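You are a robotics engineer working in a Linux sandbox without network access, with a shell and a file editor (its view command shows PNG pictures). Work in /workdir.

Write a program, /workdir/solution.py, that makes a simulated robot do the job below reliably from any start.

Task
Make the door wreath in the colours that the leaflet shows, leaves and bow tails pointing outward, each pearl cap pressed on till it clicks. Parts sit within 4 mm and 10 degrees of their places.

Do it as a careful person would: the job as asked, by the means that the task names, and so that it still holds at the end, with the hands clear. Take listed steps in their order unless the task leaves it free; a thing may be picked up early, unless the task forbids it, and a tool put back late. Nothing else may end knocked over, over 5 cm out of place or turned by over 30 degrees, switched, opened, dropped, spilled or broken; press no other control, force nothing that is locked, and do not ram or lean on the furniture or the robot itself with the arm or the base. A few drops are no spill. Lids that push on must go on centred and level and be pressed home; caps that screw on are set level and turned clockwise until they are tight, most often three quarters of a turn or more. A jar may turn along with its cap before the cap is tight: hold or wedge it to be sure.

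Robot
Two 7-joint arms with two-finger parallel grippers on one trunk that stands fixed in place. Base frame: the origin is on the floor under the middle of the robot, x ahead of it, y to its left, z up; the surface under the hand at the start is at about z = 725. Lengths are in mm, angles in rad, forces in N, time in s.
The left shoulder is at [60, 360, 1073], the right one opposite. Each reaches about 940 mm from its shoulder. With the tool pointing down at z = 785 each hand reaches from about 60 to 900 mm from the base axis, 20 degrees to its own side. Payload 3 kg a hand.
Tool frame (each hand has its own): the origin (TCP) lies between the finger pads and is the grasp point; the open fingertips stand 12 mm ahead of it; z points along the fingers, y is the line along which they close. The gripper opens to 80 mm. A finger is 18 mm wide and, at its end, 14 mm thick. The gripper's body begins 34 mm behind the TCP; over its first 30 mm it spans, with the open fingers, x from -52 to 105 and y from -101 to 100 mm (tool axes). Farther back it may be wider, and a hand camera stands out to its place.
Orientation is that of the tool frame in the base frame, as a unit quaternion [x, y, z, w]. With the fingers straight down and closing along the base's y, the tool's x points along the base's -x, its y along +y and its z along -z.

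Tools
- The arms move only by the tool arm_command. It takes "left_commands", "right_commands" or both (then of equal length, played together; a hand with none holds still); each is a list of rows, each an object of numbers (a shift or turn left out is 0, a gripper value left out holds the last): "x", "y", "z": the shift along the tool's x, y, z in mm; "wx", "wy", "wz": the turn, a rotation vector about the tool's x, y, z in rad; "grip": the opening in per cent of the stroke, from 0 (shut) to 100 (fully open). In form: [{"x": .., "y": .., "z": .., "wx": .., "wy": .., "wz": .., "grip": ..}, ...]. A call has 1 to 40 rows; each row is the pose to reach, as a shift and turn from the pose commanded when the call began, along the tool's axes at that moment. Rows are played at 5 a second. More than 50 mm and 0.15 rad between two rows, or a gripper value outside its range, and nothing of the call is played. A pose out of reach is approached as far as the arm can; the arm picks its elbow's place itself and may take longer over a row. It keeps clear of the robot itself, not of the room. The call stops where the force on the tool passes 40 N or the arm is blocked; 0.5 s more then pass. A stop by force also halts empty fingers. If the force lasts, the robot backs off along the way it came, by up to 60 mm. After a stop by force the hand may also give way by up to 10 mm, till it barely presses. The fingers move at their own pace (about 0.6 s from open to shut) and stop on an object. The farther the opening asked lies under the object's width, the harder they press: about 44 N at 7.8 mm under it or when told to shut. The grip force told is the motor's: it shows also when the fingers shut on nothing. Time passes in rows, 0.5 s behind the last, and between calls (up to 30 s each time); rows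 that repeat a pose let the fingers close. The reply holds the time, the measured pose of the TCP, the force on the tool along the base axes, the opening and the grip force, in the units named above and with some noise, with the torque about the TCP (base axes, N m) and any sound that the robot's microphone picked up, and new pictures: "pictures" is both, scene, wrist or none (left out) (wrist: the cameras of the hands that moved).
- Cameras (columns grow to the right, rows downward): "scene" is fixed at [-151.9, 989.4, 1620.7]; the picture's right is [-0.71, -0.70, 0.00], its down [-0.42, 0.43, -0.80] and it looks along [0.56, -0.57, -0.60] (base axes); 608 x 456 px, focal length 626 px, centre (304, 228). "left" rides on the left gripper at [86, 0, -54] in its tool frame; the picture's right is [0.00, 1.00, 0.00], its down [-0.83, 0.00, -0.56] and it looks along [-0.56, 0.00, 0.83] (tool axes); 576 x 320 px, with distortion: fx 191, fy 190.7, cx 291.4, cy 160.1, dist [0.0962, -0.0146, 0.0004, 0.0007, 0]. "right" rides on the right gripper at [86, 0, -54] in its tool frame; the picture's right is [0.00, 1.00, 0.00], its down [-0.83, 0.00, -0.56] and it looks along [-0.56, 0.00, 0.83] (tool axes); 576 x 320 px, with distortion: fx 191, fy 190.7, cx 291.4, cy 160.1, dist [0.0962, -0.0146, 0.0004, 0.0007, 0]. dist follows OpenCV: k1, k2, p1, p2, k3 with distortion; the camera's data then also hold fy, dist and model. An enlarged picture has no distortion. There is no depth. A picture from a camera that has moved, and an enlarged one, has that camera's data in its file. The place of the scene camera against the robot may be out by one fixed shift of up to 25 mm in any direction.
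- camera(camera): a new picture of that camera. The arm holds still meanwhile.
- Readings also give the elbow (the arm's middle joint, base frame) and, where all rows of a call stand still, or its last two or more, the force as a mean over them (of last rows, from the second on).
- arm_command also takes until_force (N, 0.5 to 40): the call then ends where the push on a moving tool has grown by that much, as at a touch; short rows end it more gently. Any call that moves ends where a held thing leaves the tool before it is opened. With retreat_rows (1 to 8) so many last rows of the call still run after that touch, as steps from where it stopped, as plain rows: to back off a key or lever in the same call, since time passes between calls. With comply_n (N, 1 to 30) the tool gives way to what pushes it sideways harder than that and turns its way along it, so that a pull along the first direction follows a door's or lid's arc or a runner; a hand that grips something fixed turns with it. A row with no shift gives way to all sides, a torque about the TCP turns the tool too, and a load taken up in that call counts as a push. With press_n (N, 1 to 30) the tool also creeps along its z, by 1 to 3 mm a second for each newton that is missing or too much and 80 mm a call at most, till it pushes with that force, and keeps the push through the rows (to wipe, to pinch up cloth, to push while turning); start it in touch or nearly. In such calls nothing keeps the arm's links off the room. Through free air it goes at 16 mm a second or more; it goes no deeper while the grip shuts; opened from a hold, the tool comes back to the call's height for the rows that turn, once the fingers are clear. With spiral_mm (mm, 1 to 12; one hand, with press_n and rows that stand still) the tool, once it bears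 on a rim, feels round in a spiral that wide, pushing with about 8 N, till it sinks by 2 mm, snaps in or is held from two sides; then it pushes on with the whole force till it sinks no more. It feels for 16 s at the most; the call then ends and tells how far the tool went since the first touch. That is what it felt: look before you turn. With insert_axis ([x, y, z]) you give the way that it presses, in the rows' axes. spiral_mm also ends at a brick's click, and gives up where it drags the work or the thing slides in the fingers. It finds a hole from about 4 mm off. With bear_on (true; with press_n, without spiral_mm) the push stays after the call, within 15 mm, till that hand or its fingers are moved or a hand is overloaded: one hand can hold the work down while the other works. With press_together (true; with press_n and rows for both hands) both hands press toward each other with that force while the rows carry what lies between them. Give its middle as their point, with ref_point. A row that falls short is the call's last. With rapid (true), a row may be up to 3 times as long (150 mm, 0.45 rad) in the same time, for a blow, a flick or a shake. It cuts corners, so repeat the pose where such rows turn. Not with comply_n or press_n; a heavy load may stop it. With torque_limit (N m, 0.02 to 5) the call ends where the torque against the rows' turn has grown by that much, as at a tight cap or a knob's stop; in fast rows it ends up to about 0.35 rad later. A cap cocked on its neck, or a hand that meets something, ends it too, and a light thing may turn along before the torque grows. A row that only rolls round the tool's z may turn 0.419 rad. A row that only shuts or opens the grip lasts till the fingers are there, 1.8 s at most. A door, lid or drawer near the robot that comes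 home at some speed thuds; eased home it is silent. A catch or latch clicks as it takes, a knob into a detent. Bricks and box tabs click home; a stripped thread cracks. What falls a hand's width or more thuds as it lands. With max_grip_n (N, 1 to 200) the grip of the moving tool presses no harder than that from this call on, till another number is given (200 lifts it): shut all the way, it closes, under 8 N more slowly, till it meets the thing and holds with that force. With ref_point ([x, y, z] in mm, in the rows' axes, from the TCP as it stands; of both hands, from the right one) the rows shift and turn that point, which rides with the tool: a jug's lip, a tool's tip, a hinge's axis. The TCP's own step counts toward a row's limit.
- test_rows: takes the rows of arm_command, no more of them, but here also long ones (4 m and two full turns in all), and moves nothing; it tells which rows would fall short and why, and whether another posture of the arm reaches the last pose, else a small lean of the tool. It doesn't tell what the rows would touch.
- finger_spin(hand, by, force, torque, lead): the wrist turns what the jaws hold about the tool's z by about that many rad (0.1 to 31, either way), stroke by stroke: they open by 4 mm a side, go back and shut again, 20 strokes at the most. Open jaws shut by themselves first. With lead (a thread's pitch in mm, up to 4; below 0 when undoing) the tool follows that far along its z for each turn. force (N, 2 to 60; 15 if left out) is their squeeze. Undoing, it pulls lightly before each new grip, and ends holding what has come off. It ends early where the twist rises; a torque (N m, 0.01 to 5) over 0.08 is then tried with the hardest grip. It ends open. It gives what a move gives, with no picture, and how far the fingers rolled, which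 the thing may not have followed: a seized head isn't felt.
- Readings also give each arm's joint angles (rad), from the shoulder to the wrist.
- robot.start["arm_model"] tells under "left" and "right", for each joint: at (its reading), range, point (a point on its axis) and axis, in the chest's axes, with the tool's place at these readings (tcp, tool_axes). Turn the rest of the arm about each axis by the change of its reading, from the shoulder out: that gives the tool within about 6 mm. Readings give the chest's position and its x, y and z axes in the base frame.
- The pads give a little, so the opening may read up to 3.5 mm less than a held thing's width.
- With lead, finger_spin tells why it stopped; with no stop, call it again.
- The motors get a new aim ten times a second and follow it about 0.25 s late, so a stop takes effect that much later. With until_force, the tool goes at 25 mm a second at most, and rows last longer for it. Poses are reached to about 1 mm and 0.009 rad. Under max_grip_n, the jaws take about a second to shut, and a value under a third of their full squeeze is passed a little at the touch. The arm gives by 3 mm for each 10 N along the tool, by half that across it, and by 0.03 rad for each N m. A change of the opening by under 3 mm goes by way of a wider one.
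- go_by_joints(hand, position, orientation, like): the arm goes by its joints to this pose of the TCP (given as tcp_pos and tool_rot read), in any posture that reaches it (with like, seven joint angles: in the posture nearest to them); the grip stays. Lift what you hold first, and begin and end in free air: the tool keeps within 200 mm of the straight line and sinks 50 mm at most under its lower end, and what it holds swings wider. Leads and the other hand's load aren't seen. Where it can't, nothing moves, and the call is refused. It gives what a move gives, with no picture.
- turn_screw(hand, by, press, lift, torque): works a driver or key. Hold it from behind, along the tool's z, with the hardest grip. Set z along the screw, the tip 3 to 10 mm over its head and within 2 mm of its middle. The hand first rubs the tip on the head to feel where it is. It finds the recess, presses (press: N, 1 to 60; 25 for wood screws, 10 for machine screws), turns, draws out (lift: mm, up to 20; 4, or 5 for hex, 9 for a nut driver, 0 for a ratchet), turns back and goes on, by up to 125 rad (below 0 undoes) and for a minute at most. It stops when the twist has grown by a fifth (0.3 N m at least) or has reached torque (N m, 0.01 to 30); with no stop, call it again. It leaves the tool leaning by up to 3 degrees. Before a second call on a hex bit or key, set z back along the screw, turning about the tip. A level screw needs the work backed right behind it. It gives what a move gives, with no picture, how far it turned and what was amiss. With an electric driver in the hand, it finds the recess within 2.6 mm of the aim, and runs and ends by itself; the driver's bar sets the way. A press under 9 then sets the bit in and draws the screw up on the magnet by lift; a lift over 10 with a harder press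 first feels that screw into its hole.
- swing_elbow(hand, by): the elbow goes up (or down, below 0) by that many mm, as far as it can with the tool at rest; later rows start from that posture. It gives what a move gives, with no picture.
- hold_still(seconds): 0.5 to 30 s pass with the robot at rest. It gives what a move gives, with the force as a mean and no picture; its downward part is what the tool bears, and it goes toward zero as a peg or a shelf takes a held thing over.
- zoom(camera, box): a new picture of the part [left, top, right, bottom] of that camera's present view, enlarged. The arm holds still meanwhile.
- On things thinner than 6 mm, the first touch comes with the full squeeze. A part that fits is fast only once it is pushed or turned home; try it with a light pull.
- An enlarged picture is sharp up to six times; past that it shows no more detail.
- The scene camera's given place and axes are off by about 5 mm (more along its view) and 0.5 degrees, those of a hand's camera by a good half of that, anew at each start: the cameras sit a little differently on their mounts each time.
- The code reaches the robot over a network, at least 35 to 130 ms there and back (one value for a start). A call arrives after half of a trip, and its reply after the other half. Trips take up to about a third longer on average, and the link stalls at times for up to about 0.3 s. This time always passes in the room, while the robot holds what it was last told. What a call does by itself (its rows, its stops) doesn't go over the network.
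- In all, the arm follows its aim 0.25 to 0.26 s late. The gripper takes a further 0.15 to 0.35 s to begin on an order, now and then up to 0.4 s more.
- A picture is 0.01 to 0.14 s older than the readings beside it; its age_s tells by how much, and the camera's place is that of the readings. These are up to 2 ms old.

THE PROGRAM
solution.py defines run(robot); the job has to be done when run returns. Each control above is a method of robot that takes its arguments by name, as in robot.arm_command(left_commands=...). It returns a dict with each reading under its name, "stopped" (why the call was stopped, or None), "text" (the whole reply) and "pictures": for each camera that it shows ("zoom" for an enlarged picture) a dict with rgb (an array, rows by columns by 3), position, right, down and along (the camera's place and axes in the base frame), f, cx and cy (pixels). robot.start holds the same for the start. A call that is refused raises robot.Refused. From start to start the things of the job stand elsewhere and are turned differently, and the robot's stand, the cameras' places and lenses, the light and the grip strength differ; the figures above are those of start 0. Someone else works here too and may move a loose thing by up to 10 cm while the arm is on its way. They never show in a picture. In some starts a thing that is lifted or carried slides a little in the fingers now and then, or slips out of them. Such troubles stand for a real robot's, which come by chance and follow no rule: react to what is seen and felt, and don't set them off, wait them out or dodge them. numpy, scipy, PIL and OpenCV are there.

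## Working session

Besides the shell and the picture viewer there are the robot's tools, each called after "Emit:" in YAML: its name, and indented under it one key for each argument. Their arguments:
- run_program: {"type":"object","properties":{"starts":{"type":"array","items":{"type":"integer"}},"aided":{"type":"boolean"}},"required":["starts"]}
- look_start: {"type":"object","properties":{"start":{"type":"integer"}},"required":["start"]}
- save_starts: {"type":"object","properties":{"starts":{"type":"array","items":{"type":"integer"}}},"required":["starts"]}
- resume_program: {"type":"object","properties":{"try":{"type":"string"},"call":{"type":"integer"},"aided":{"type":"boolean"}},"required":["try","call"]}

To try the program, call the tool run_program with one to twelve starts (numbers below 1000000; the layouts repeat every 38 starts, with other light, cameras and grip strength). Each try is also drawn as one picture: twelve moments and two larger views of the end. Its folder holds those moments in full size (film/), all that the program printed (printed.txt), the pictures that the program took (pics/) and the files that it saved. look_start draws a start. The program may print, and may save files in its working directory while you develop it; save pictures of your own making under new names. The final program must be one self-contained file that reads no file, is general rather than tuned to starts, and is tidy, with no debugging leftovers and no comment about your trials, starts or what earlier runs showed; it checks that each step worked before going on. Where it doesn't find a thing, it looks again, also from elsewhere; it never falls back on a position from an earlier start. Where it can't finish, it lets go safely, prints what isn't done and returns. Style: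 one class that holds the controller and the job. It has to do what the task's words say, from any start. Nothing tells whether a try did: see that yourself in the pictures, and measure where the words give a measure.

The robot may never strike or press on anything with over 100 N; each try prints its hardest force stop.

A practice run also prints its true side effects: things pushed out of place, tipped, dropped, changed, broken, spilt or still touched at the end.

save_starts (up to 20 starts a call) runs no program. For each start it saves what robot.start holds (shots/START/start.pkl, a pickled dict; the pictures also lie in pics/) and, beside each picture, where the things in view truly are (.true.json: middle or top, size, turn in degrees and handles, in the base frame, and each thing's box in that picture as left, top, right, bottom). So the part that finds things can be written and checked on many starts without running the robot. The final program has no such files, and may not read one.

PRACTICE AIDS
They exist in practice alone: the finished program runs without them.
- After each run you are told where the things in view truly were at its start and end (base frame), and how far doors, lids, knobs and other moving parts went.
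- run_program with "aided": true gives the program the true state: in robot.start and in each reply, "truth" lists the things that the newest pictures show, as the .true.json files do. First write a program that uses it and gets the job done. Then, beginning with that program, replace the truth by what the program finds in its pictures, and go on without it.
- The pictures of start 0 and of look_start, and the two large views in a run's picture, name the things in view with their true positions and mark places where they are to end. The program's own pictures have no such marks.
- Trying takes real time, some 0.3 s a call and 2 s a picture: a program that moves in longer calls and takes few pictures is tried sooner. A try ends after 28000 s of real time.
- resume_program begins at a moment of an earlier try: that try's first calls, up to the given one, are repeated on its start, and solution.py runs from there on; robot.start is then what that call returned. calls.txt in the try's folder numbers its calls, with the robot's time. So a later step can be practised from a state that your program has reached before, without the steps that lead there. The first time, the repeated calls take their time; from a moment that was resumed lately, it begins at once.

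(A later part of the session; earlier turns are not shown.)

View /workdir/dev/m1.png

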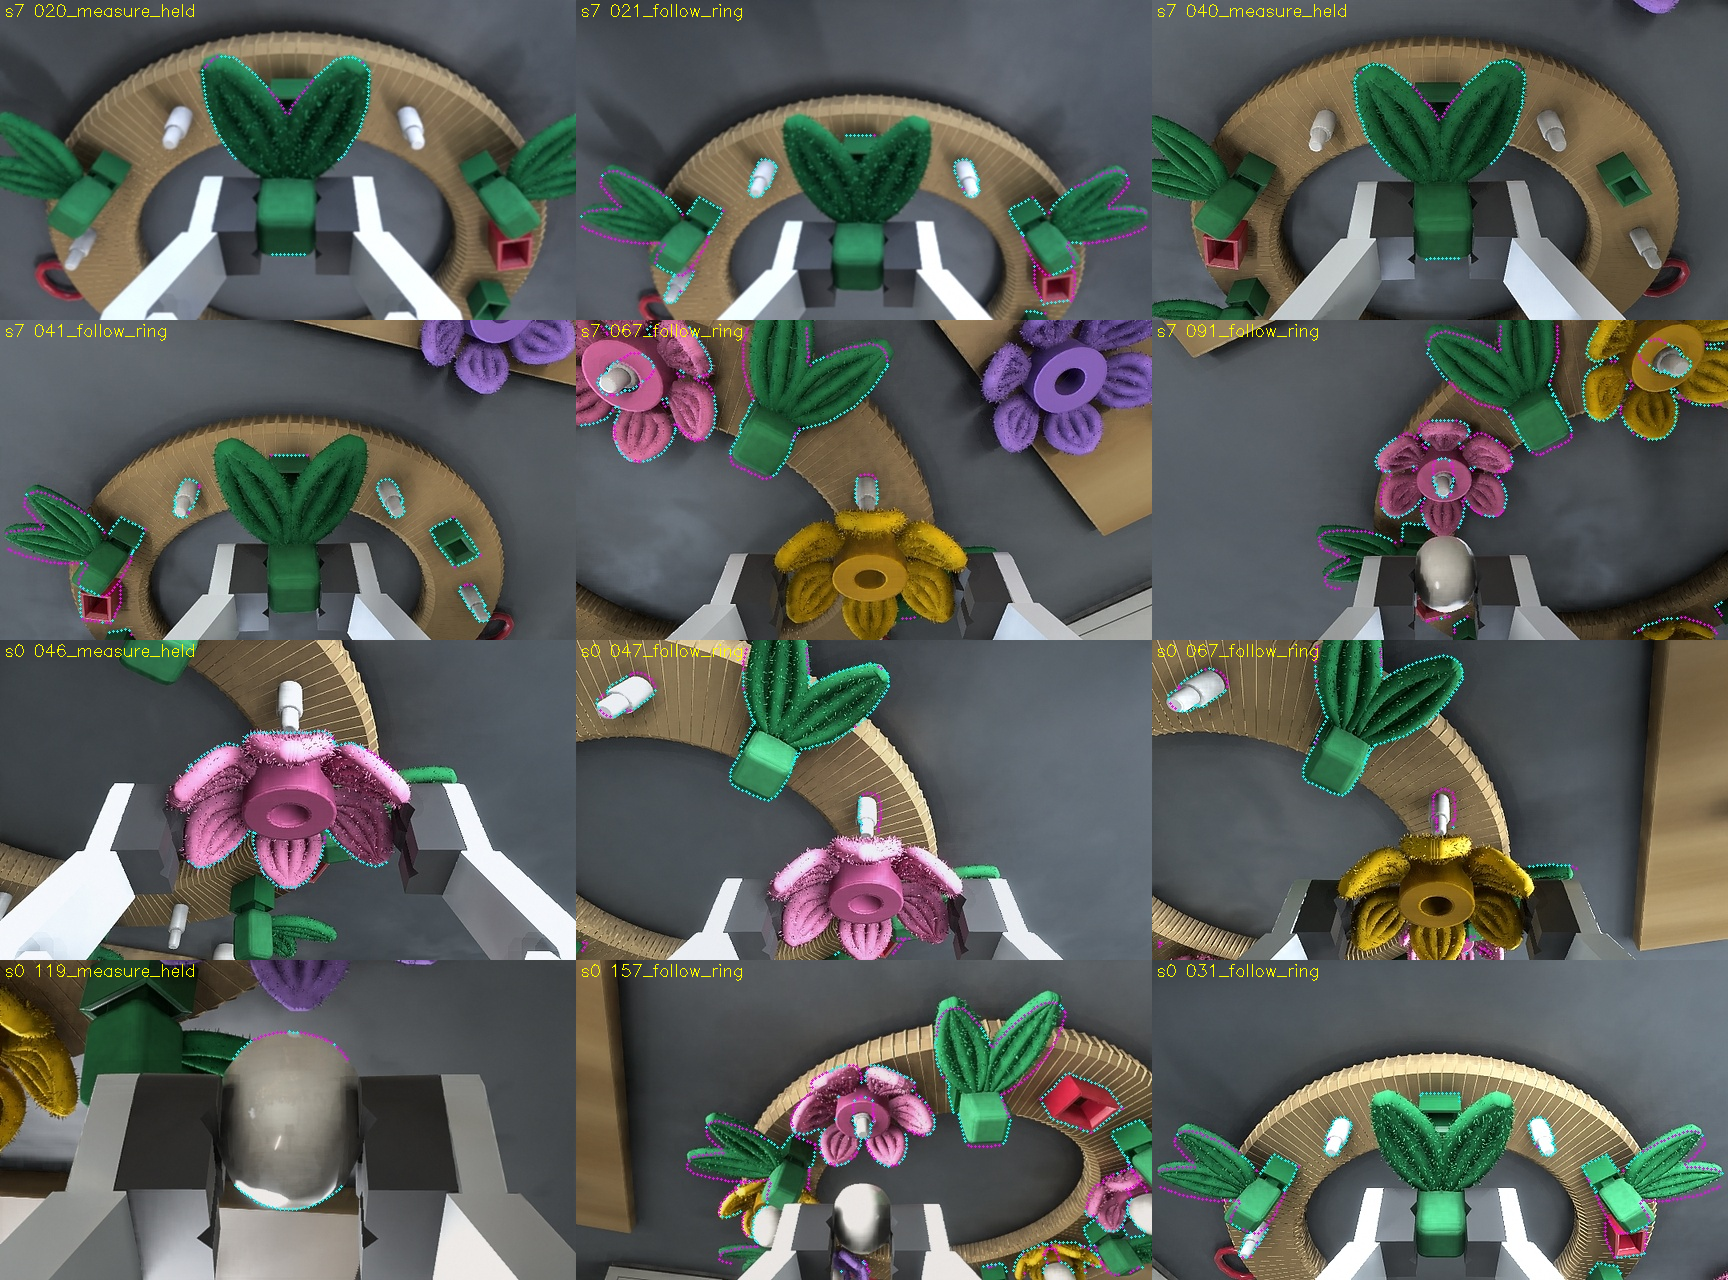

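```bash
cd /workdir && wc -l dev/src/* && cat dev/src/a_head.py dev/src/a_init.py dev/src/b_motion.py
```

```text
  242 dev/src/a_head.py
   21 dev/src/a_init.py
  239 dev/src/b_motion.py
  352 dev/src/c_vision.py
  136 dev/src/d_plan.py
  318 dev/src/e_job.py
 1308 total
"""Assembles the door wreath that the leaflet shows.

The hand cameras survey the table and are calibrated on the ring. Each part is then located by
fitting its outline in close-up pictures, gripped, measured again in the hand, set into its place
under a force limit and checked. A part that no hand can take straight to its place is first put
down the right way up where both hands reach it.

Lengths are in mm, angles in degrees unless said otherwise, and poses are 4 x 4 matrices.
"""
from types import SimpleNamespace as Record

import cv2
import numpy as np
from scipy import ndimage
from scipy.spatial import ConvexHull, cKDTree
from scipy.spatial.transform import Rotation

HANDS = {"left": 1, "right": -1}
TABLE = 725.0
BOARD = 8.0
CELL = 2.0
PLAY = 12.0
STANDOFF = 45.0
HOVER = 35.0
MAP_X = np.arange(220.0, 1180.0, CELL)
MAP_Y = np.arange(-760.0, 960.0, CELL)


def shift(x=0.0, y=0.0, z=0.0):
    """The pose for a shift; arrays give a stack of poses."""
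    steps = np.stack(np.broadcast_arrays(x, y, z), -1)
    pose = np.tile(np.eye(4), steps.shape[:-1] + (1, 1))
    pose[..., :3, 3] = steps
    return pose


def turn(axes, *degrees):
    """The pose for some turns about named axes; arrays give a stack of poses."""
    angles = np.stack(np.broadcast_arrays(*degrees), -1)
    pose = np.tile(np.eye(4), (angles.size // len(axes), 1, 1))
    pose[:, :3, :3] = Rotation.from_euler(axes, angles.reshape(-1, len(axes)), degrees=True).as_matrix()
    return pose.reshape(angles.shape[:-1] + (4, 4))


def twist(step):
    """The pose for a shift and a rotation vector (rad)."""
    pose = shift(*step[:3])
    pose[:3, :3] = Rotation.from_rotvec(step[3:]).as_matrix()
    return pose


def offset(start, end):
    """The shift and rotation vector (rad) from one pose to another, in the axes of the first."""
    step = np.linalg.inv(start) @ end
    return np.r_[step[:3, 3], Rotation.from_matrix(step[:3, :3]).as_rotvec()]


def place(pose, points):
    """Carries points by a pose or by a stack of poses."""
    return points @ np.swapaxes(pose[..., :3, :3], -1, -2) + pose[..., None, :3, 3]


def tilt(pose):
    """The angle between a pose's z and the vertical."""
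    return np.degrees(np.arccos(np.minimum(np.abs(pose[..., 2, 2]), 1.0)))


def grid(*ranges):
    """All combinations of some values, one to a row."""
    return np.stack(np.meshgrid(*ranges), -1).reshape(-1, len(ranges)).astype(float)


def block(width, depth, bottom, top):
    return grid([-width / 2, width / 2], [-depth / 2, depth / 2], [bottom, top])


def rounded(points, radius):
    """The convex body that surrounds the points at a distance."""
    ways = grid([-1, 0, 1], [-1, 0, 1], [-1, 0, 1])
    ways = ways / np.maximum(np.linalg.norm(ways, axis=1, keepdims=True), 1.0)
    cloud = (points[:, None] + radius * ways).reshape(-1, 3)
    return cloud[ConvexHull(cloud).vertices]


def lathe(*profile, sides=20):
    angles = np.arange(sides) * 2 * np.pi / sides
    return np.array([(r * np.cos(a), r * np.sin(a), z) for r, z in profile for a in angles])


def blade(length, stations, widths, thickness, cup=0.0, bend=0.0):
    """A leaf or petal along y: a pad with round edges."""
    points = []
    for station, width in zip(stations, widths):
        inset = thickness / 2
        along = min(station * length, length - inset)
        sag = cup * width ** 2 / 64 + bend * station ** 2
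        points += [(side * max(width - inset, 0.1), along, sag) for side in (-1, 1)]
    return rounded(np.array(points), thickness / 2)


def tab(width, depth):
    return np.r_[block(width, depth, -9.6, 1), block(width - 2.6, depth - 2.6, -12, -11)]


def filled(pieces, step=2.0):
    """Points all over and inside some convex pieces."""
    points = list(pieces)
    for piece in pieces:
        cloud = grid(*[np.arange(low + 0.3, high, step) for low, high in zip(piece.min(0), piece.max(0))])
        faces = ConvexHull(piece).equations
        points.append(cloud[(cloud @ faces[:, :3].T + faces[:, 3]).max(1) < 0])
    return np.concatenate(points)


def spread_out(points, count):
    """Some of the points, as far from each other as can be."""
    chosen = [0]
    while len(chosen) < count:
        chosen.append(np.linalg.norm(points[:, None] - points[chosen], axis=2).min(1).argmax())
    return points[chosen]


def shape(pieces, middle, hollow=(), **figures):
    """A part: convex pieces with z up and y outward as it sits on the wreath, and the figures for handling it.

    rest: its pose on a table. seat: the height of its origin on the wreath. entry: how far over that it meets
    its socket or peg. sides: how many turns about z leave it the same. force: the grip.
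    """
    solid = spread_out(np.concatenate(pieces), 60)
    corners = np.concatenate([solid, *hollow])
    pieces = pieces + list(hollow)
    points = filled(pieces)
    return Record(pieces=pieces, corners=corners, solid=np.arange(len(corners)) < len(solid), points=points,
                  tree=cKDTree(points), middle=np.array(middle, float),
                  radius=np.linalg.norm(corners - middle, axis=1).max(), **figures)


def grasps(form, azimuths, width, height, sideways, depths):
    """Tool poses in a part's frame that grip it across its faces at some height and touch it nowhere else.

    Depths (best first) tell how far the fingertips reach past that height.
    """
    pitches = np.r_[-180:-45:10, -45:50:5, 50:180:10]
    azimuth, pitch, side, rank = grid(azimuths, pitches, sideways, range(len(depths))).T
    poses = shift(z=height) @ turn("ZY", azimuth, pitch) @ DOWN @ shift(side, 0, np.take(depths, rank.astype(int)) - 12)
    free = np.ones(len(poses), bool)
    for closing in azimuths:
        wide = form.points[np.abs(form.points @ turn("z", closing)[:3, 1]) > width / 2 + 2]
        seen = place(np.linalg.inv(poses[azimuth == closing]), wide)
        free[azimuth == closing] = ~((np.abs(seen[..., 0]) < 10.2) & (seen[..., 2] < 13.2)).any(1)
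    return Record(poses=poses[free], widths=np.full(free.sum(), width), costs=((side / 6) ** 2 + 0.15 * rank ** 2)[free])


def leaf_shape():
    leaf = blade(38.1, (0, 0.15, 0.35, 0.55, 0.75, 0.9, 1), (2.7, 6.1, 8.4, 8.5, 6.9, 4.6, 2.2), 5.4)
    blades = [place(shift(2 * side, 5, 2.5) @ turn("ZX", -19.6 * side, 5.7), leaf) for side in (-1, 1)]
    form = shape([rounded(block(8.2, 8.1, 3, 15.2), 3), tab(10.2, 6.2)] + blades, (0, 13, 5),
                 rest=turn("x", -22.6), seat=25.4, entry=12.0, sides=1, force=40)
    form.grasps = grasps(form, range(0, 360, 90), 14.2, 9.1, range(-9, 10, 3), (5.5, 3, 0.5))
    return form


def bow_shape():
    tail = [(-0.8, 7), (8.8, 7), (24.3, 39.9), (11.9, 46.1)]
    loop = [(9, 0.5), (22, 11.3), (25.6, 13.4), (28.7, 11.3), (30.1, 7.8), (30.9, 2.5)]
    tails = [np.array([(side * x, y, z) for x, y in tail for z in (0.9, 1.7)]) for side in (-1, 1)]
    loops = [np.array([(side * x, k * y, z) for x, y in loop for k in (-1, 1) for z in (0.7, 13)]) for side in (-1, 1)]
    form = shape([rounded(block(12.6, 10.7, 2.6, 15.0), 2.6), tab(14, 8)] + tails, (0, 6, 5), loops,
                 rest=np.eye(4), seat=25.8, entry=12.0, sides=1, force=40)
    form.grasps = grasps(form, (0, 180), 15.9, 8.8, range(-6, 7, 3), (4, 1.5, -1))
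    return form


def blossom_shape():
    petal = blade(21.6, (0, 0.25, 0.45, 0.62, 0.78, 0.92, 1), (2.9, 8, 9.7, 9, 7.3, 4.3, 2), 4.7, -2.4, -3.3)
    petals = [place(turn("z", 60 * k) @ shift(0, 10, 1.1) @ turn("x", 45.7), petal) for k in range(6)]
    form = shape([lathe((11.4, 0), (11.4, 9.9))] + [np.maximum(points, [-99, -99, 0]) for points in petals], (0, 0, 8),
                 rest=np.eye(4), seat=13.8, entry=17.7, sides=6, force=20)
    form.grasps = grasps(form, range(30, 390, 60), 51.5, 14, [0], (9, 6, 3, 0))
    return form


def pearl_shape():
    profile = (7.5, 0), (8.5, 2), (9.3, 4.5), (9.3, 7), (8.9, 10), (8.1, 13), (6.8, 15), (4.9, 16.6), (2, 18)
    form = shape([lathe(*profile, sides=24)], (0, 0, 8), rest=np.eye(4), seat=24.9, entry=6.6, sides=6, force=40)
    form.grasps = grasps(form, range(0, 360, 30), 18.4, 7.5, (-4, 0, 4), (1.5, 4.5, -2))
    return form


def gripper_shape():
    """Points on the shut gripper, the way each goes as it opens, and how far each has to stay over things."""
    tip = np.r_[grid(np.linspace(-9, 9, 5), np.linspace(0, 14.5, 4), [11.6]),
                grid([-9, 9], np.linspace(0, 16, 4), [6, 0, -8]), grid([-10.5, 0, 10.5], [19, 27], [-22])]
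    body = np.r_[grid([-21, 0, 21], np.linspace(-100, 100, 17), [-34]),
                 grid([-23, 23], np.linspace(-100, 100, 11), [-60, -95]),
                 grid([-30, -41, -52], [-20, -7, 7, 20], [-41]), grid([-52], [-20, 0, 20], [-60, -80]),
                 [(x, y, z) for x, z in ((90, -46), (100, -57), (110, -69), (72, -58), (92, -84), (50, -78))
                  for y in (-14, 0, 14)],
                 lathe((48, -107), (55, -170), sides=10), grid([-20, 20], [-90], [-107, -135])]
    counts = len(tip), len(tip), len(body)
    return Record(points=np.r_[tip, tip * [1, -1, 1], body], margins=np.repeat([1.0, 1.0, 6.0], counts),
                  travel=np.repeat([[0, 0.5, 0], [0, -0.5, 0], [0, 0, 0]], counts, 0))


def finger_pieces(opening):
    half = opening / 2
    pad = grid([-9.5, 9.5], [half - 0.5, half + 16.5], [-7, 12])
    stem = np.r_[grid([-9.5, 9.5], [half + 2, half + 17], [-7]), grid([-11, 11], [half + 4, half + 28], [-23, -34])]
    return [pad, stem, pad * [1, -1, 1], stem * [1, -1, 1], block(44, 200, -45, -34)]


def fitting(step):
    """The pose on the ring of a socket or peg, counted from the bow's socket, with y outward."""
    return turn("z", step * 360 / 14) @ shift(0, 100, 0)


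def ring_bodies():
    """The sockets and pegs as (convex piece, colour), with the ring's origin on the table."""
    bodies = [(place(fitting(0), block(21, 15, 14, 25.5)), "red")]
    bodies += [(place(fitting(step), block(16.3, 12.5, 14, 25.3)), "green") for step in SOCKETS]
    for step in PEGS:
        bodies.append((place(fitting(step), lathe((4.1, 14), (4.1, 24.5), (3.6, 25), sides=12)), "white"))
        bodies.append((place(fitting(step), lathe((3, 24), (3, 30.7), (2.2, 31.5), sides=12)), "white"))
    return bodies


DOWN = turn("y", 180)
MOUNT = shift(86.3, 0, -54.4) @ turn("YZ", -34.22, 90)
GRIPPER = gripper_shape()
GROUND = np.stack(np.meshgrid(MAP_X, MAP_Y, [TABLE], indexing="ij"), -1)[:, :, 0]
LEAFLET = Record(width=430.0, length=310.0, lean=30.0)
HANGER = place(shift(0, -132), block(34, 30, 0, 14))
SOCKETS = (1, -1, 3, -3, 5, -5)
PEGS = (2, -2, 4, -4, 6, -6)
FITTINGS = filled([piece for piece, _ in ring_bodies()] + [HANGER])
HUES = {"green": (95, 175, 0.28), "purple": (243, 305, 0.2), "pink": (315, 347.5, 0.26), "red": (348, 364, 0.36),
        "yellow": (32, 60, 0.72), "wood": (18, 50, 0.28)}
KINDS = {"green": "leaf", "red": "bow", "white": "pearl", "pink": "blossom", "yellow": "blossom", "purple": "blossom"}
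SHAPES = {"leaf": leaf_shape(), "bow": bow_shape(), "blossom": blossom_shape(), "pearl": pearl_shape()}
FORMS = {colour: SHAPES[kind] for colour, kind in KINDS.items()}
LEANS = [(pitch, 0) for pitch in (0, -25, -55, 25, 90, -110, -165, 145)]
LEANS += [(pitch, side * roll) for pitch, roll in ((-15, 35), (20, 60), (20, 90), (0, 135)) for side in (-1, 1)]


class WreathMaker:
    """The robot's controller and the job."""

    def __init__(self, robot):
        self.robot = robot
        self.readings = dict(robot.start)
        self.sounds = []
        self.aims = {hand: self.tool(hand) for hand in HANDS}
        self.parked = dict.fromkeys(HANDS, False)
        self.held = None
        self.mount_errors = {hand: np.zeros(6) for hand in HANDS}
        self.white_balance = {}
        self.surveys, self.overviews, self.layers = 0, [], {}
        self.ring = self.leaflet = self.wall = None
        self.map_is_fresh = self.calibrated = self.ring_measured = False
        self.loose, self.places = [], []
        self.tabletop = np.zeros(GROUND.shape[:2], bool)
        self.boards = self.surroundings = self.heights = np.maximum(self.backdrop_heights(0), TABLE + 110)

    # ---- moving the arms ----

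    def call(self, name, **arguments):
        """Calls a control and keeps its readings and the sounds that it reports."""
        reply = getattr(self.robot, name)(**arguments)
        self.readings.update(reply)
        self.sounds += [line for line in reply["text"].splitlines() if line.startswith("heard")]
        return reply

    def tool(self, hand):
        pose = shift(*self.readings[hand + "_tcp_pos"])
        pose[:3, :3] = Rotation.from_quat(self.readings[hand + "_tool_rot"]).as_matrix()
        return pose

    def joints(self, hand):
        return np.array(self.readings[hand + "_joint angles"], float)

    def opening(self, hand):
        return self.readings[hand + "_grip_width"]

    def shoulder(self, hand):
        return np.add(self.robot.start["chest position"], self.robot.start["arm_model"][hand]["point"][0])

    def arm_frames(self, hand, joints):
        """The tool poses, joint axes and joint points for a stack of joint angles."""
        model = self.robot.start["arm_model"][hand]
        rotation = np.tile(np.eye(3), (len(joints), 1, 1))
        origin = np.tile(np.array(self.robot.start["chest position"], float), (len(joints), 1))
        axes, points = [], []
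        for axis, point, angle in zip(model["axis"], model["point"], (joints - model["at"]).T):
            axis = axis / np.linalg.norm(axis)
            cross, angle = np.cross(np.eye(3), axis), angle[:, None, None]
            axes.append(rotation @ axis)
            points.append(rotation @ point + origin)
            rotation = rotation @ (np.eye(3) + np.sin(angle) * cross + (1 - np.cos(angle)) * (cross @ cross))
            origin = points[-1] - rotation @ point
        poses = np.tile(np.eye(4), (len(joints), 1, 1))
        poses[:, :3, :3] = rotation @ np.transpose(model["tool_axes"])
        poses[:, :3, 3] = rotation @ model["tcp"] + origin
        return poses, np.stack(axes, 1), np.stack(points, 1)

    def solve_arm(self, hand, poses, seed=None):
        """Joint angles for a stack of tool poses, and the strain of each posture (infinite if out of reach)."""
        if not len(poses):
            return np.zeros((0, 7)), np.zeros(0)
        low, high = np.transpose(self.robot.start["arm_model"][hand]["range"]) + [[0.08], [-0.08]]
        low[3] = 0.52
        if seed is None:
            wrist = poses[:, :3, 3] - 207 * poses[:, :3, 2] - self.shoulder(hand)
            heading = np.arctan2(wrist[:, 1], wrist[:, 0])
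            azimuth = np.arctan2(-poses[:, 0, 1] - poses[:, 1, 0], poses[:, 1, 1] - poses[:, 0, 0])
            middle = (low[6] + high[6]) / 2
            joints = np.tile([0, 0.4, 0, 2, 0, 0.9, 0], (len(poses), 1))
            joints[:, 0] = -HANDS[hand] * heading
            joints[:, 6] = (HANDS[hand] * (azimuth - heading) - middle + np.pi) % (2 * np.pi) - np.pi + middle
        else:
            joints = np.broadcast_to(seed, (len(poses), 7))
        for iteration in range(36):
            joints = np.clip(joints, low, high)
            reached, axes, points = self.arm_frames(hand, joints)
            spin = Rotation.from_matrix(poses[:, :3, :3] @ reached[:, :3, :3].transpose(0, 2, 1)).as_rotvec()
            error = np.c_[(poses - reached)[:, :3, 3] / 300, spin]
            miss = np.linalg.norm(error, axis=1)
            if miss.max() < 1e-4 and (seed is not None or iteration > 12):
                break
            jacobian = np.concatenate([np.cross(axes, reached[:, None, :3, 3] - points) / 300, axes], 2)
            damping = (0.2 * miss ** 2 + 1e-4)[:, None, None] * np.eye(6)
            inverse = jacobian @ np.linalg.inv(jacobian.transpose(0, 2, 1) @ jacobian + damping)
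            relief = np.maximum(low + 0.4 - joints, 0) - np.maximum(joints - high + 0.4, 0)
            relief[:, 2:4] = joints[:, 2:4] * [-0.3, 0]
            relief *= iteration < 20 and seed is None
            error -= np.einsum("nji,nj->ni", jacobian, relief)
            step = np.einsum("nij,nj->ni", inverse, error) + relief
            joints = joints + step / np.maximum(1, np.abs(step).max(1, keepdims=True) / 0.4)
        room = np.minimum(joints - low, high - joints)
        strain = 4 * (np.maximum(0.45 - room, 0) ** 2).sum(1) + 0.2 * joints[:, 2] ** 2 + 0.05 * joints[:, 4] ** 2
        return joints, np.where(miss < 1e-3, strain, np.inf)

    @staticmethod
    def cells(points):
        """The index of points in the maps of the table."""
        rows = np.clip(np.rint((points[..., 0] - MAP_X[0]) / CELL), 0, len(MAP_X) - 1)
        columns = np.clip(np.rint((points[..., 1] - MAP_Y[0]) / CELL), 0, len(MAP_Y) - 1)
        return rows.astype(int), columns.astype(int)

    def clearance(self, poses, openings, heights):
        """How far the gripper stays over a height map, for a stack of tool poses."""
        points = place(poses, GRIPPER.points + np.multiply.outer(openings, GRIPPER.travel))
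        return (points[..., 2] - heights[self.cells(points)] - GRIPPER.margins).min(-1)

    def holds(self, hand):
        return self.held is not None and self.held.hand == hand

    def leg_is_clear(self, hand, start, end):
        """Whether a joint move keeps the gripper, its load and the forearm off everything."""
        steps = np.linspace(0, 1, int(np.abs(end - start).max() / 0.025) + 8)[:, None]
        poses, _, points = self.arm_frames(hand, start + steps * (end - start))
        room = self.clearance(poses, self.opening(hand), self.heights)
        if self.holds(hand):
            load = place(poses @ self.held.pose, self.held.part.form.corners)
            room = np.minimum(room, (load[..., 2] - self.heights[self.cells(load)]).min(1))
        needed = np.full(len(poses), 15.0)
        for index in (0, -1):
            away = np.linalg.norm(poses[:, :3, 3] - poses[index, :3, 3], axis=1)
            needed = np.minimum(needed, room[index] - 1 + 0.15 * away)
        links = np.stack([points[:, 3], (points[:, 3] + points[:, 4]) / 2, points[:, 4], points[:, 6]], 1)
        links = links[:, :, None] + lathe((0, -70), (50, -50), (70, 0), sides=6)
        return (room >= needed).all() and (links[..., 2] > self.heights[self.cells(links)]).all()

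    def swing(self, hand, pose, joints=None):
        """One joint move; without joint angles, a short one in the present posture."""
        joints = self.solve_arm(hand, pose[None], self.joints(hand))[0][0] if joints is None else joints
        reply = self.call("go_by_joints", hand=hand, position=pose[:3, 3].tolist(), like=joints.tolist(),
                          orientation=Rotation.from_matrix(pose[:3, :3]).as_quat().tolist())
        self.aims[hand] = self.tool(hand) if reply["stopped"] else pose
        if reply["stopped"]:
            raise RuntimeError(f"the {hand} arm was stopped: {reply['stopped']}")

    def route(self, hand, pose, end):
        """The postures to pass on the simplest clear way to a pose, or None."""
        start = self.joints(hand)
        above = []
        for posture, low in ((start, self.tool(hand)), (end, pose)):
            inward = self.shoulder(hand) - low[:3, 3]
            raised = shift(*(20 * inward[:2] / np.linalg.norm(inward[:2])), 70) @ low
            above.append(self.solve_arm(hand, raised[None], posture)[0][0])
        middle = np.r_[(start[0] + end[0]) / 2, 0, 0, 2.3, 0, 0.85, (start[6] + end[6]) / 2]
        for stations in ([], above[:1], above[1:], above, [middle], [above[0], middle, above[1]]):
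            if all(self.leg_is_clear(hand, a, b) for a, b in zip([start] + stations, stations + [end])):
                return stations
        return None

    def travel(self, hand, pose, joints=None, alone=True):
        """Takes the tool to a pose by a clear way, the other arm being parked first."""
        for other in HANDS:
            if alone and other != hand and not self.parked[other]:
                self.park(other)
        self.parked[hand] = False
        joints = self.solve_arm(hand, pose[None], joints)[0][0]
        stations = self.route(hand, pose, joints)
        if stations is None:
            raise RuntimeError(f"no clear way for the {hand} arm")
        for posture in stations:
            self.swing(hand, self.arm_frames(hand, posture[None])[0][0], posture)
        self.swing(hand, pose, joints)

    def park(self, hand):
        self.travel(hand, shift(330, 70 + 410 * HANDS[hand], 1020) @ DOWN, alone=False)
        self.parked[hand] = True

    def slide(self, hand, pose, step=5.0, **options):
        """Moves the tool along a short straight line; tells how far from the end it stopped."""
        way = offset(self.aims[hand], pose)
        count = int(np.clip(np.ceil(np.linalg.norm(way[:3]) / step), 1, 38))
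        rows = [dict(zip(("x", "y", "z", "wx", "wy", "wz"), (way * min(k / count, 1)).tolist()))
                for k in range(1, count + 3)]
        stopped = self.call("arm_command", **{hand + "_commands": rows}, **options)["stopped"]
        self.aims[hand] = self.tool(hand) if stopped else pose
        return np.linalg.norm(offset(self.aims[hand], pose)[:3])

    def set_opening(self, hand, opening, **options):
        rows = [{"grip": float(np.clip(opening / 0.8, 0, 100))}] * 3
        self.call("arm_command", **{hand + "_commands": rows}, **options)

    # ---- pictures ----

    def camera_pose(self, view):
        return view.mount @ twist(self.mount_errors[view.hand])

    def project(self, view, points):
        """Pixels and camera coordinates of points."""
        seen = place(np.linalg.inv(self.camera_pose(view)), points)
        flat = seen[..., :2] / np.maximum(seen[..., 2:], 1.0)
        if view.lens is not None:
            squared = np.minimum((flat ** 2).sum(-1, keepdims=True), 4.0)
            flat = flat * (1 + view.lens[0] * squared + view.lens[1] * squared ** 2)
        return flat * view.focus + view.centre, seen

    def make_view(self, hand, picture):
        tool = self.tool(hand)
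        mount = tool @ MOUNT
        mount[:3, :3] = Rotation.from_matrix(np.transpose([picture[k] for k in ("right", "down", "along")])).as_matrix()
        mount[:3, 3] = tool[:3, 3] + mount[:3, :3] @ MOUNT[:3, :3].T @ MOUNT[:3, 3]
        view = Record(hand=hand, rgb=np.asarray(picture["rgb"])[..., :3], mount=mount, tool=tool, scores={},
                      opening=self.opening(hand), lens=picture.get("dist"),
                      focus=np.array([picture["f"], picture.get("fy", picture["f"])]),
                      centre=np.array([picture["cx"], picture["cy"]]) - 0.5)
        view.hidden = self.cover(view, self.held_bodies() if self.holds(hand) else [])
        return view

    def settle(self):
        self.call("hold_still", seconds=0.5)

    def wide_view(self, hand):
        self.settle()
        return self.make_view(hand, self.call("camera", camera=hand)["pictures"][hand])

    def close_view(self, hand, point, radius):
        """An enlarged picture of what lies within a radius of a point."""
        self.settle()
        wide = self.make_view(hand, self.robot.start["pictures"][hand])
        wide.mount = self.tool(hand) @ MOUNT
        size = np.array(wide.rgb.shape[1::-1], float)
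        centre, seen = self.project(wide, point[None])
        stretch = np.linalg.norm(seen) / seen[0, 2] ** 2
        half = size / 2 * np.clip(radius * wide.focus[0] * stretch / (size[1] / 2), 1 / 6, 1)
        centre = np.clip(centre[0], half, size - half)
        reply = self.call("zoom", camera=hand, box=np.r_[centre - half, centre + half].tolist())
        return self.make_view(hand, reply["pictures"]["zoom"])

    def viewpoints(self, hand, point, distances):
        """Reachable, clear tool poses from which the camera sees a point past the fingers."""
        outward = point - self.shoulder(hand)
        heading = np.degrees(np.arctan2(outward[1], outward[0]))
        eye = MOUNT[:3, 3]
        lean, roll, angle, distance = grid((0, 15, 30), range(0, 360, 30), np.radians([8, 24, 40]), distances).T
        poses = shift(*point) @ turn("ZYZ", heading, -lean, roll) @ DOWN
        poses = poses @ shift(distance * np.sin(angle), 0, -distance * np.cos(angle)) @ shift(*-eye)
        poses = poses[self.clearance(poses, 80, self.heights) > 20]
        joints, strain = self.solve_arm(hand, poses)
        rays = point - place(poses, eye[None])[:, 0]
        good = strain < 0.6
        return Record(poses=poses[good], joints=joints[good], strain=strain[good],
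                      rays=rays[good] / np.linalg.norm(rays[good], axis=1, keepdims=True))

    def look(self, hand, point, radius, distances, earlier=(), along=(0, 0, -1)):
        """A close view of a point, taken along a direction but unlike some earlier views and not into the light."""
        spots = self.viewpoints(hand, point, distances)
        costs = spots.strain + 0.1 * np.abs(spots.joints - self.joints(hand)).max(1) + spots.poses[:, 2, 3] / 500
        costs += np.maximum(-spots.rays[:, 1], 0) - 2 * spots.rays @ along
        for view in earlier:
            costs += 8 * np.maximum(spots.rays @ view.ray - 0.72, 0) + 0.2 * spots.poses[:, :3, 0] @ view.tool[:3, 0]
        for index in np.argsort(costs)[:8]:
            if self.route(hand, spots.poses[index], spots.joints[index]) is not None:
                self.travel(hand, spots.poses[index], spots.joints[index])
                view = self.close_view(hand, point, radius)
                view.ray = spots.rays[index]
                return view
        raise RuntimeError(f"the {hand} camera can't get a view of {point.round()}")
```

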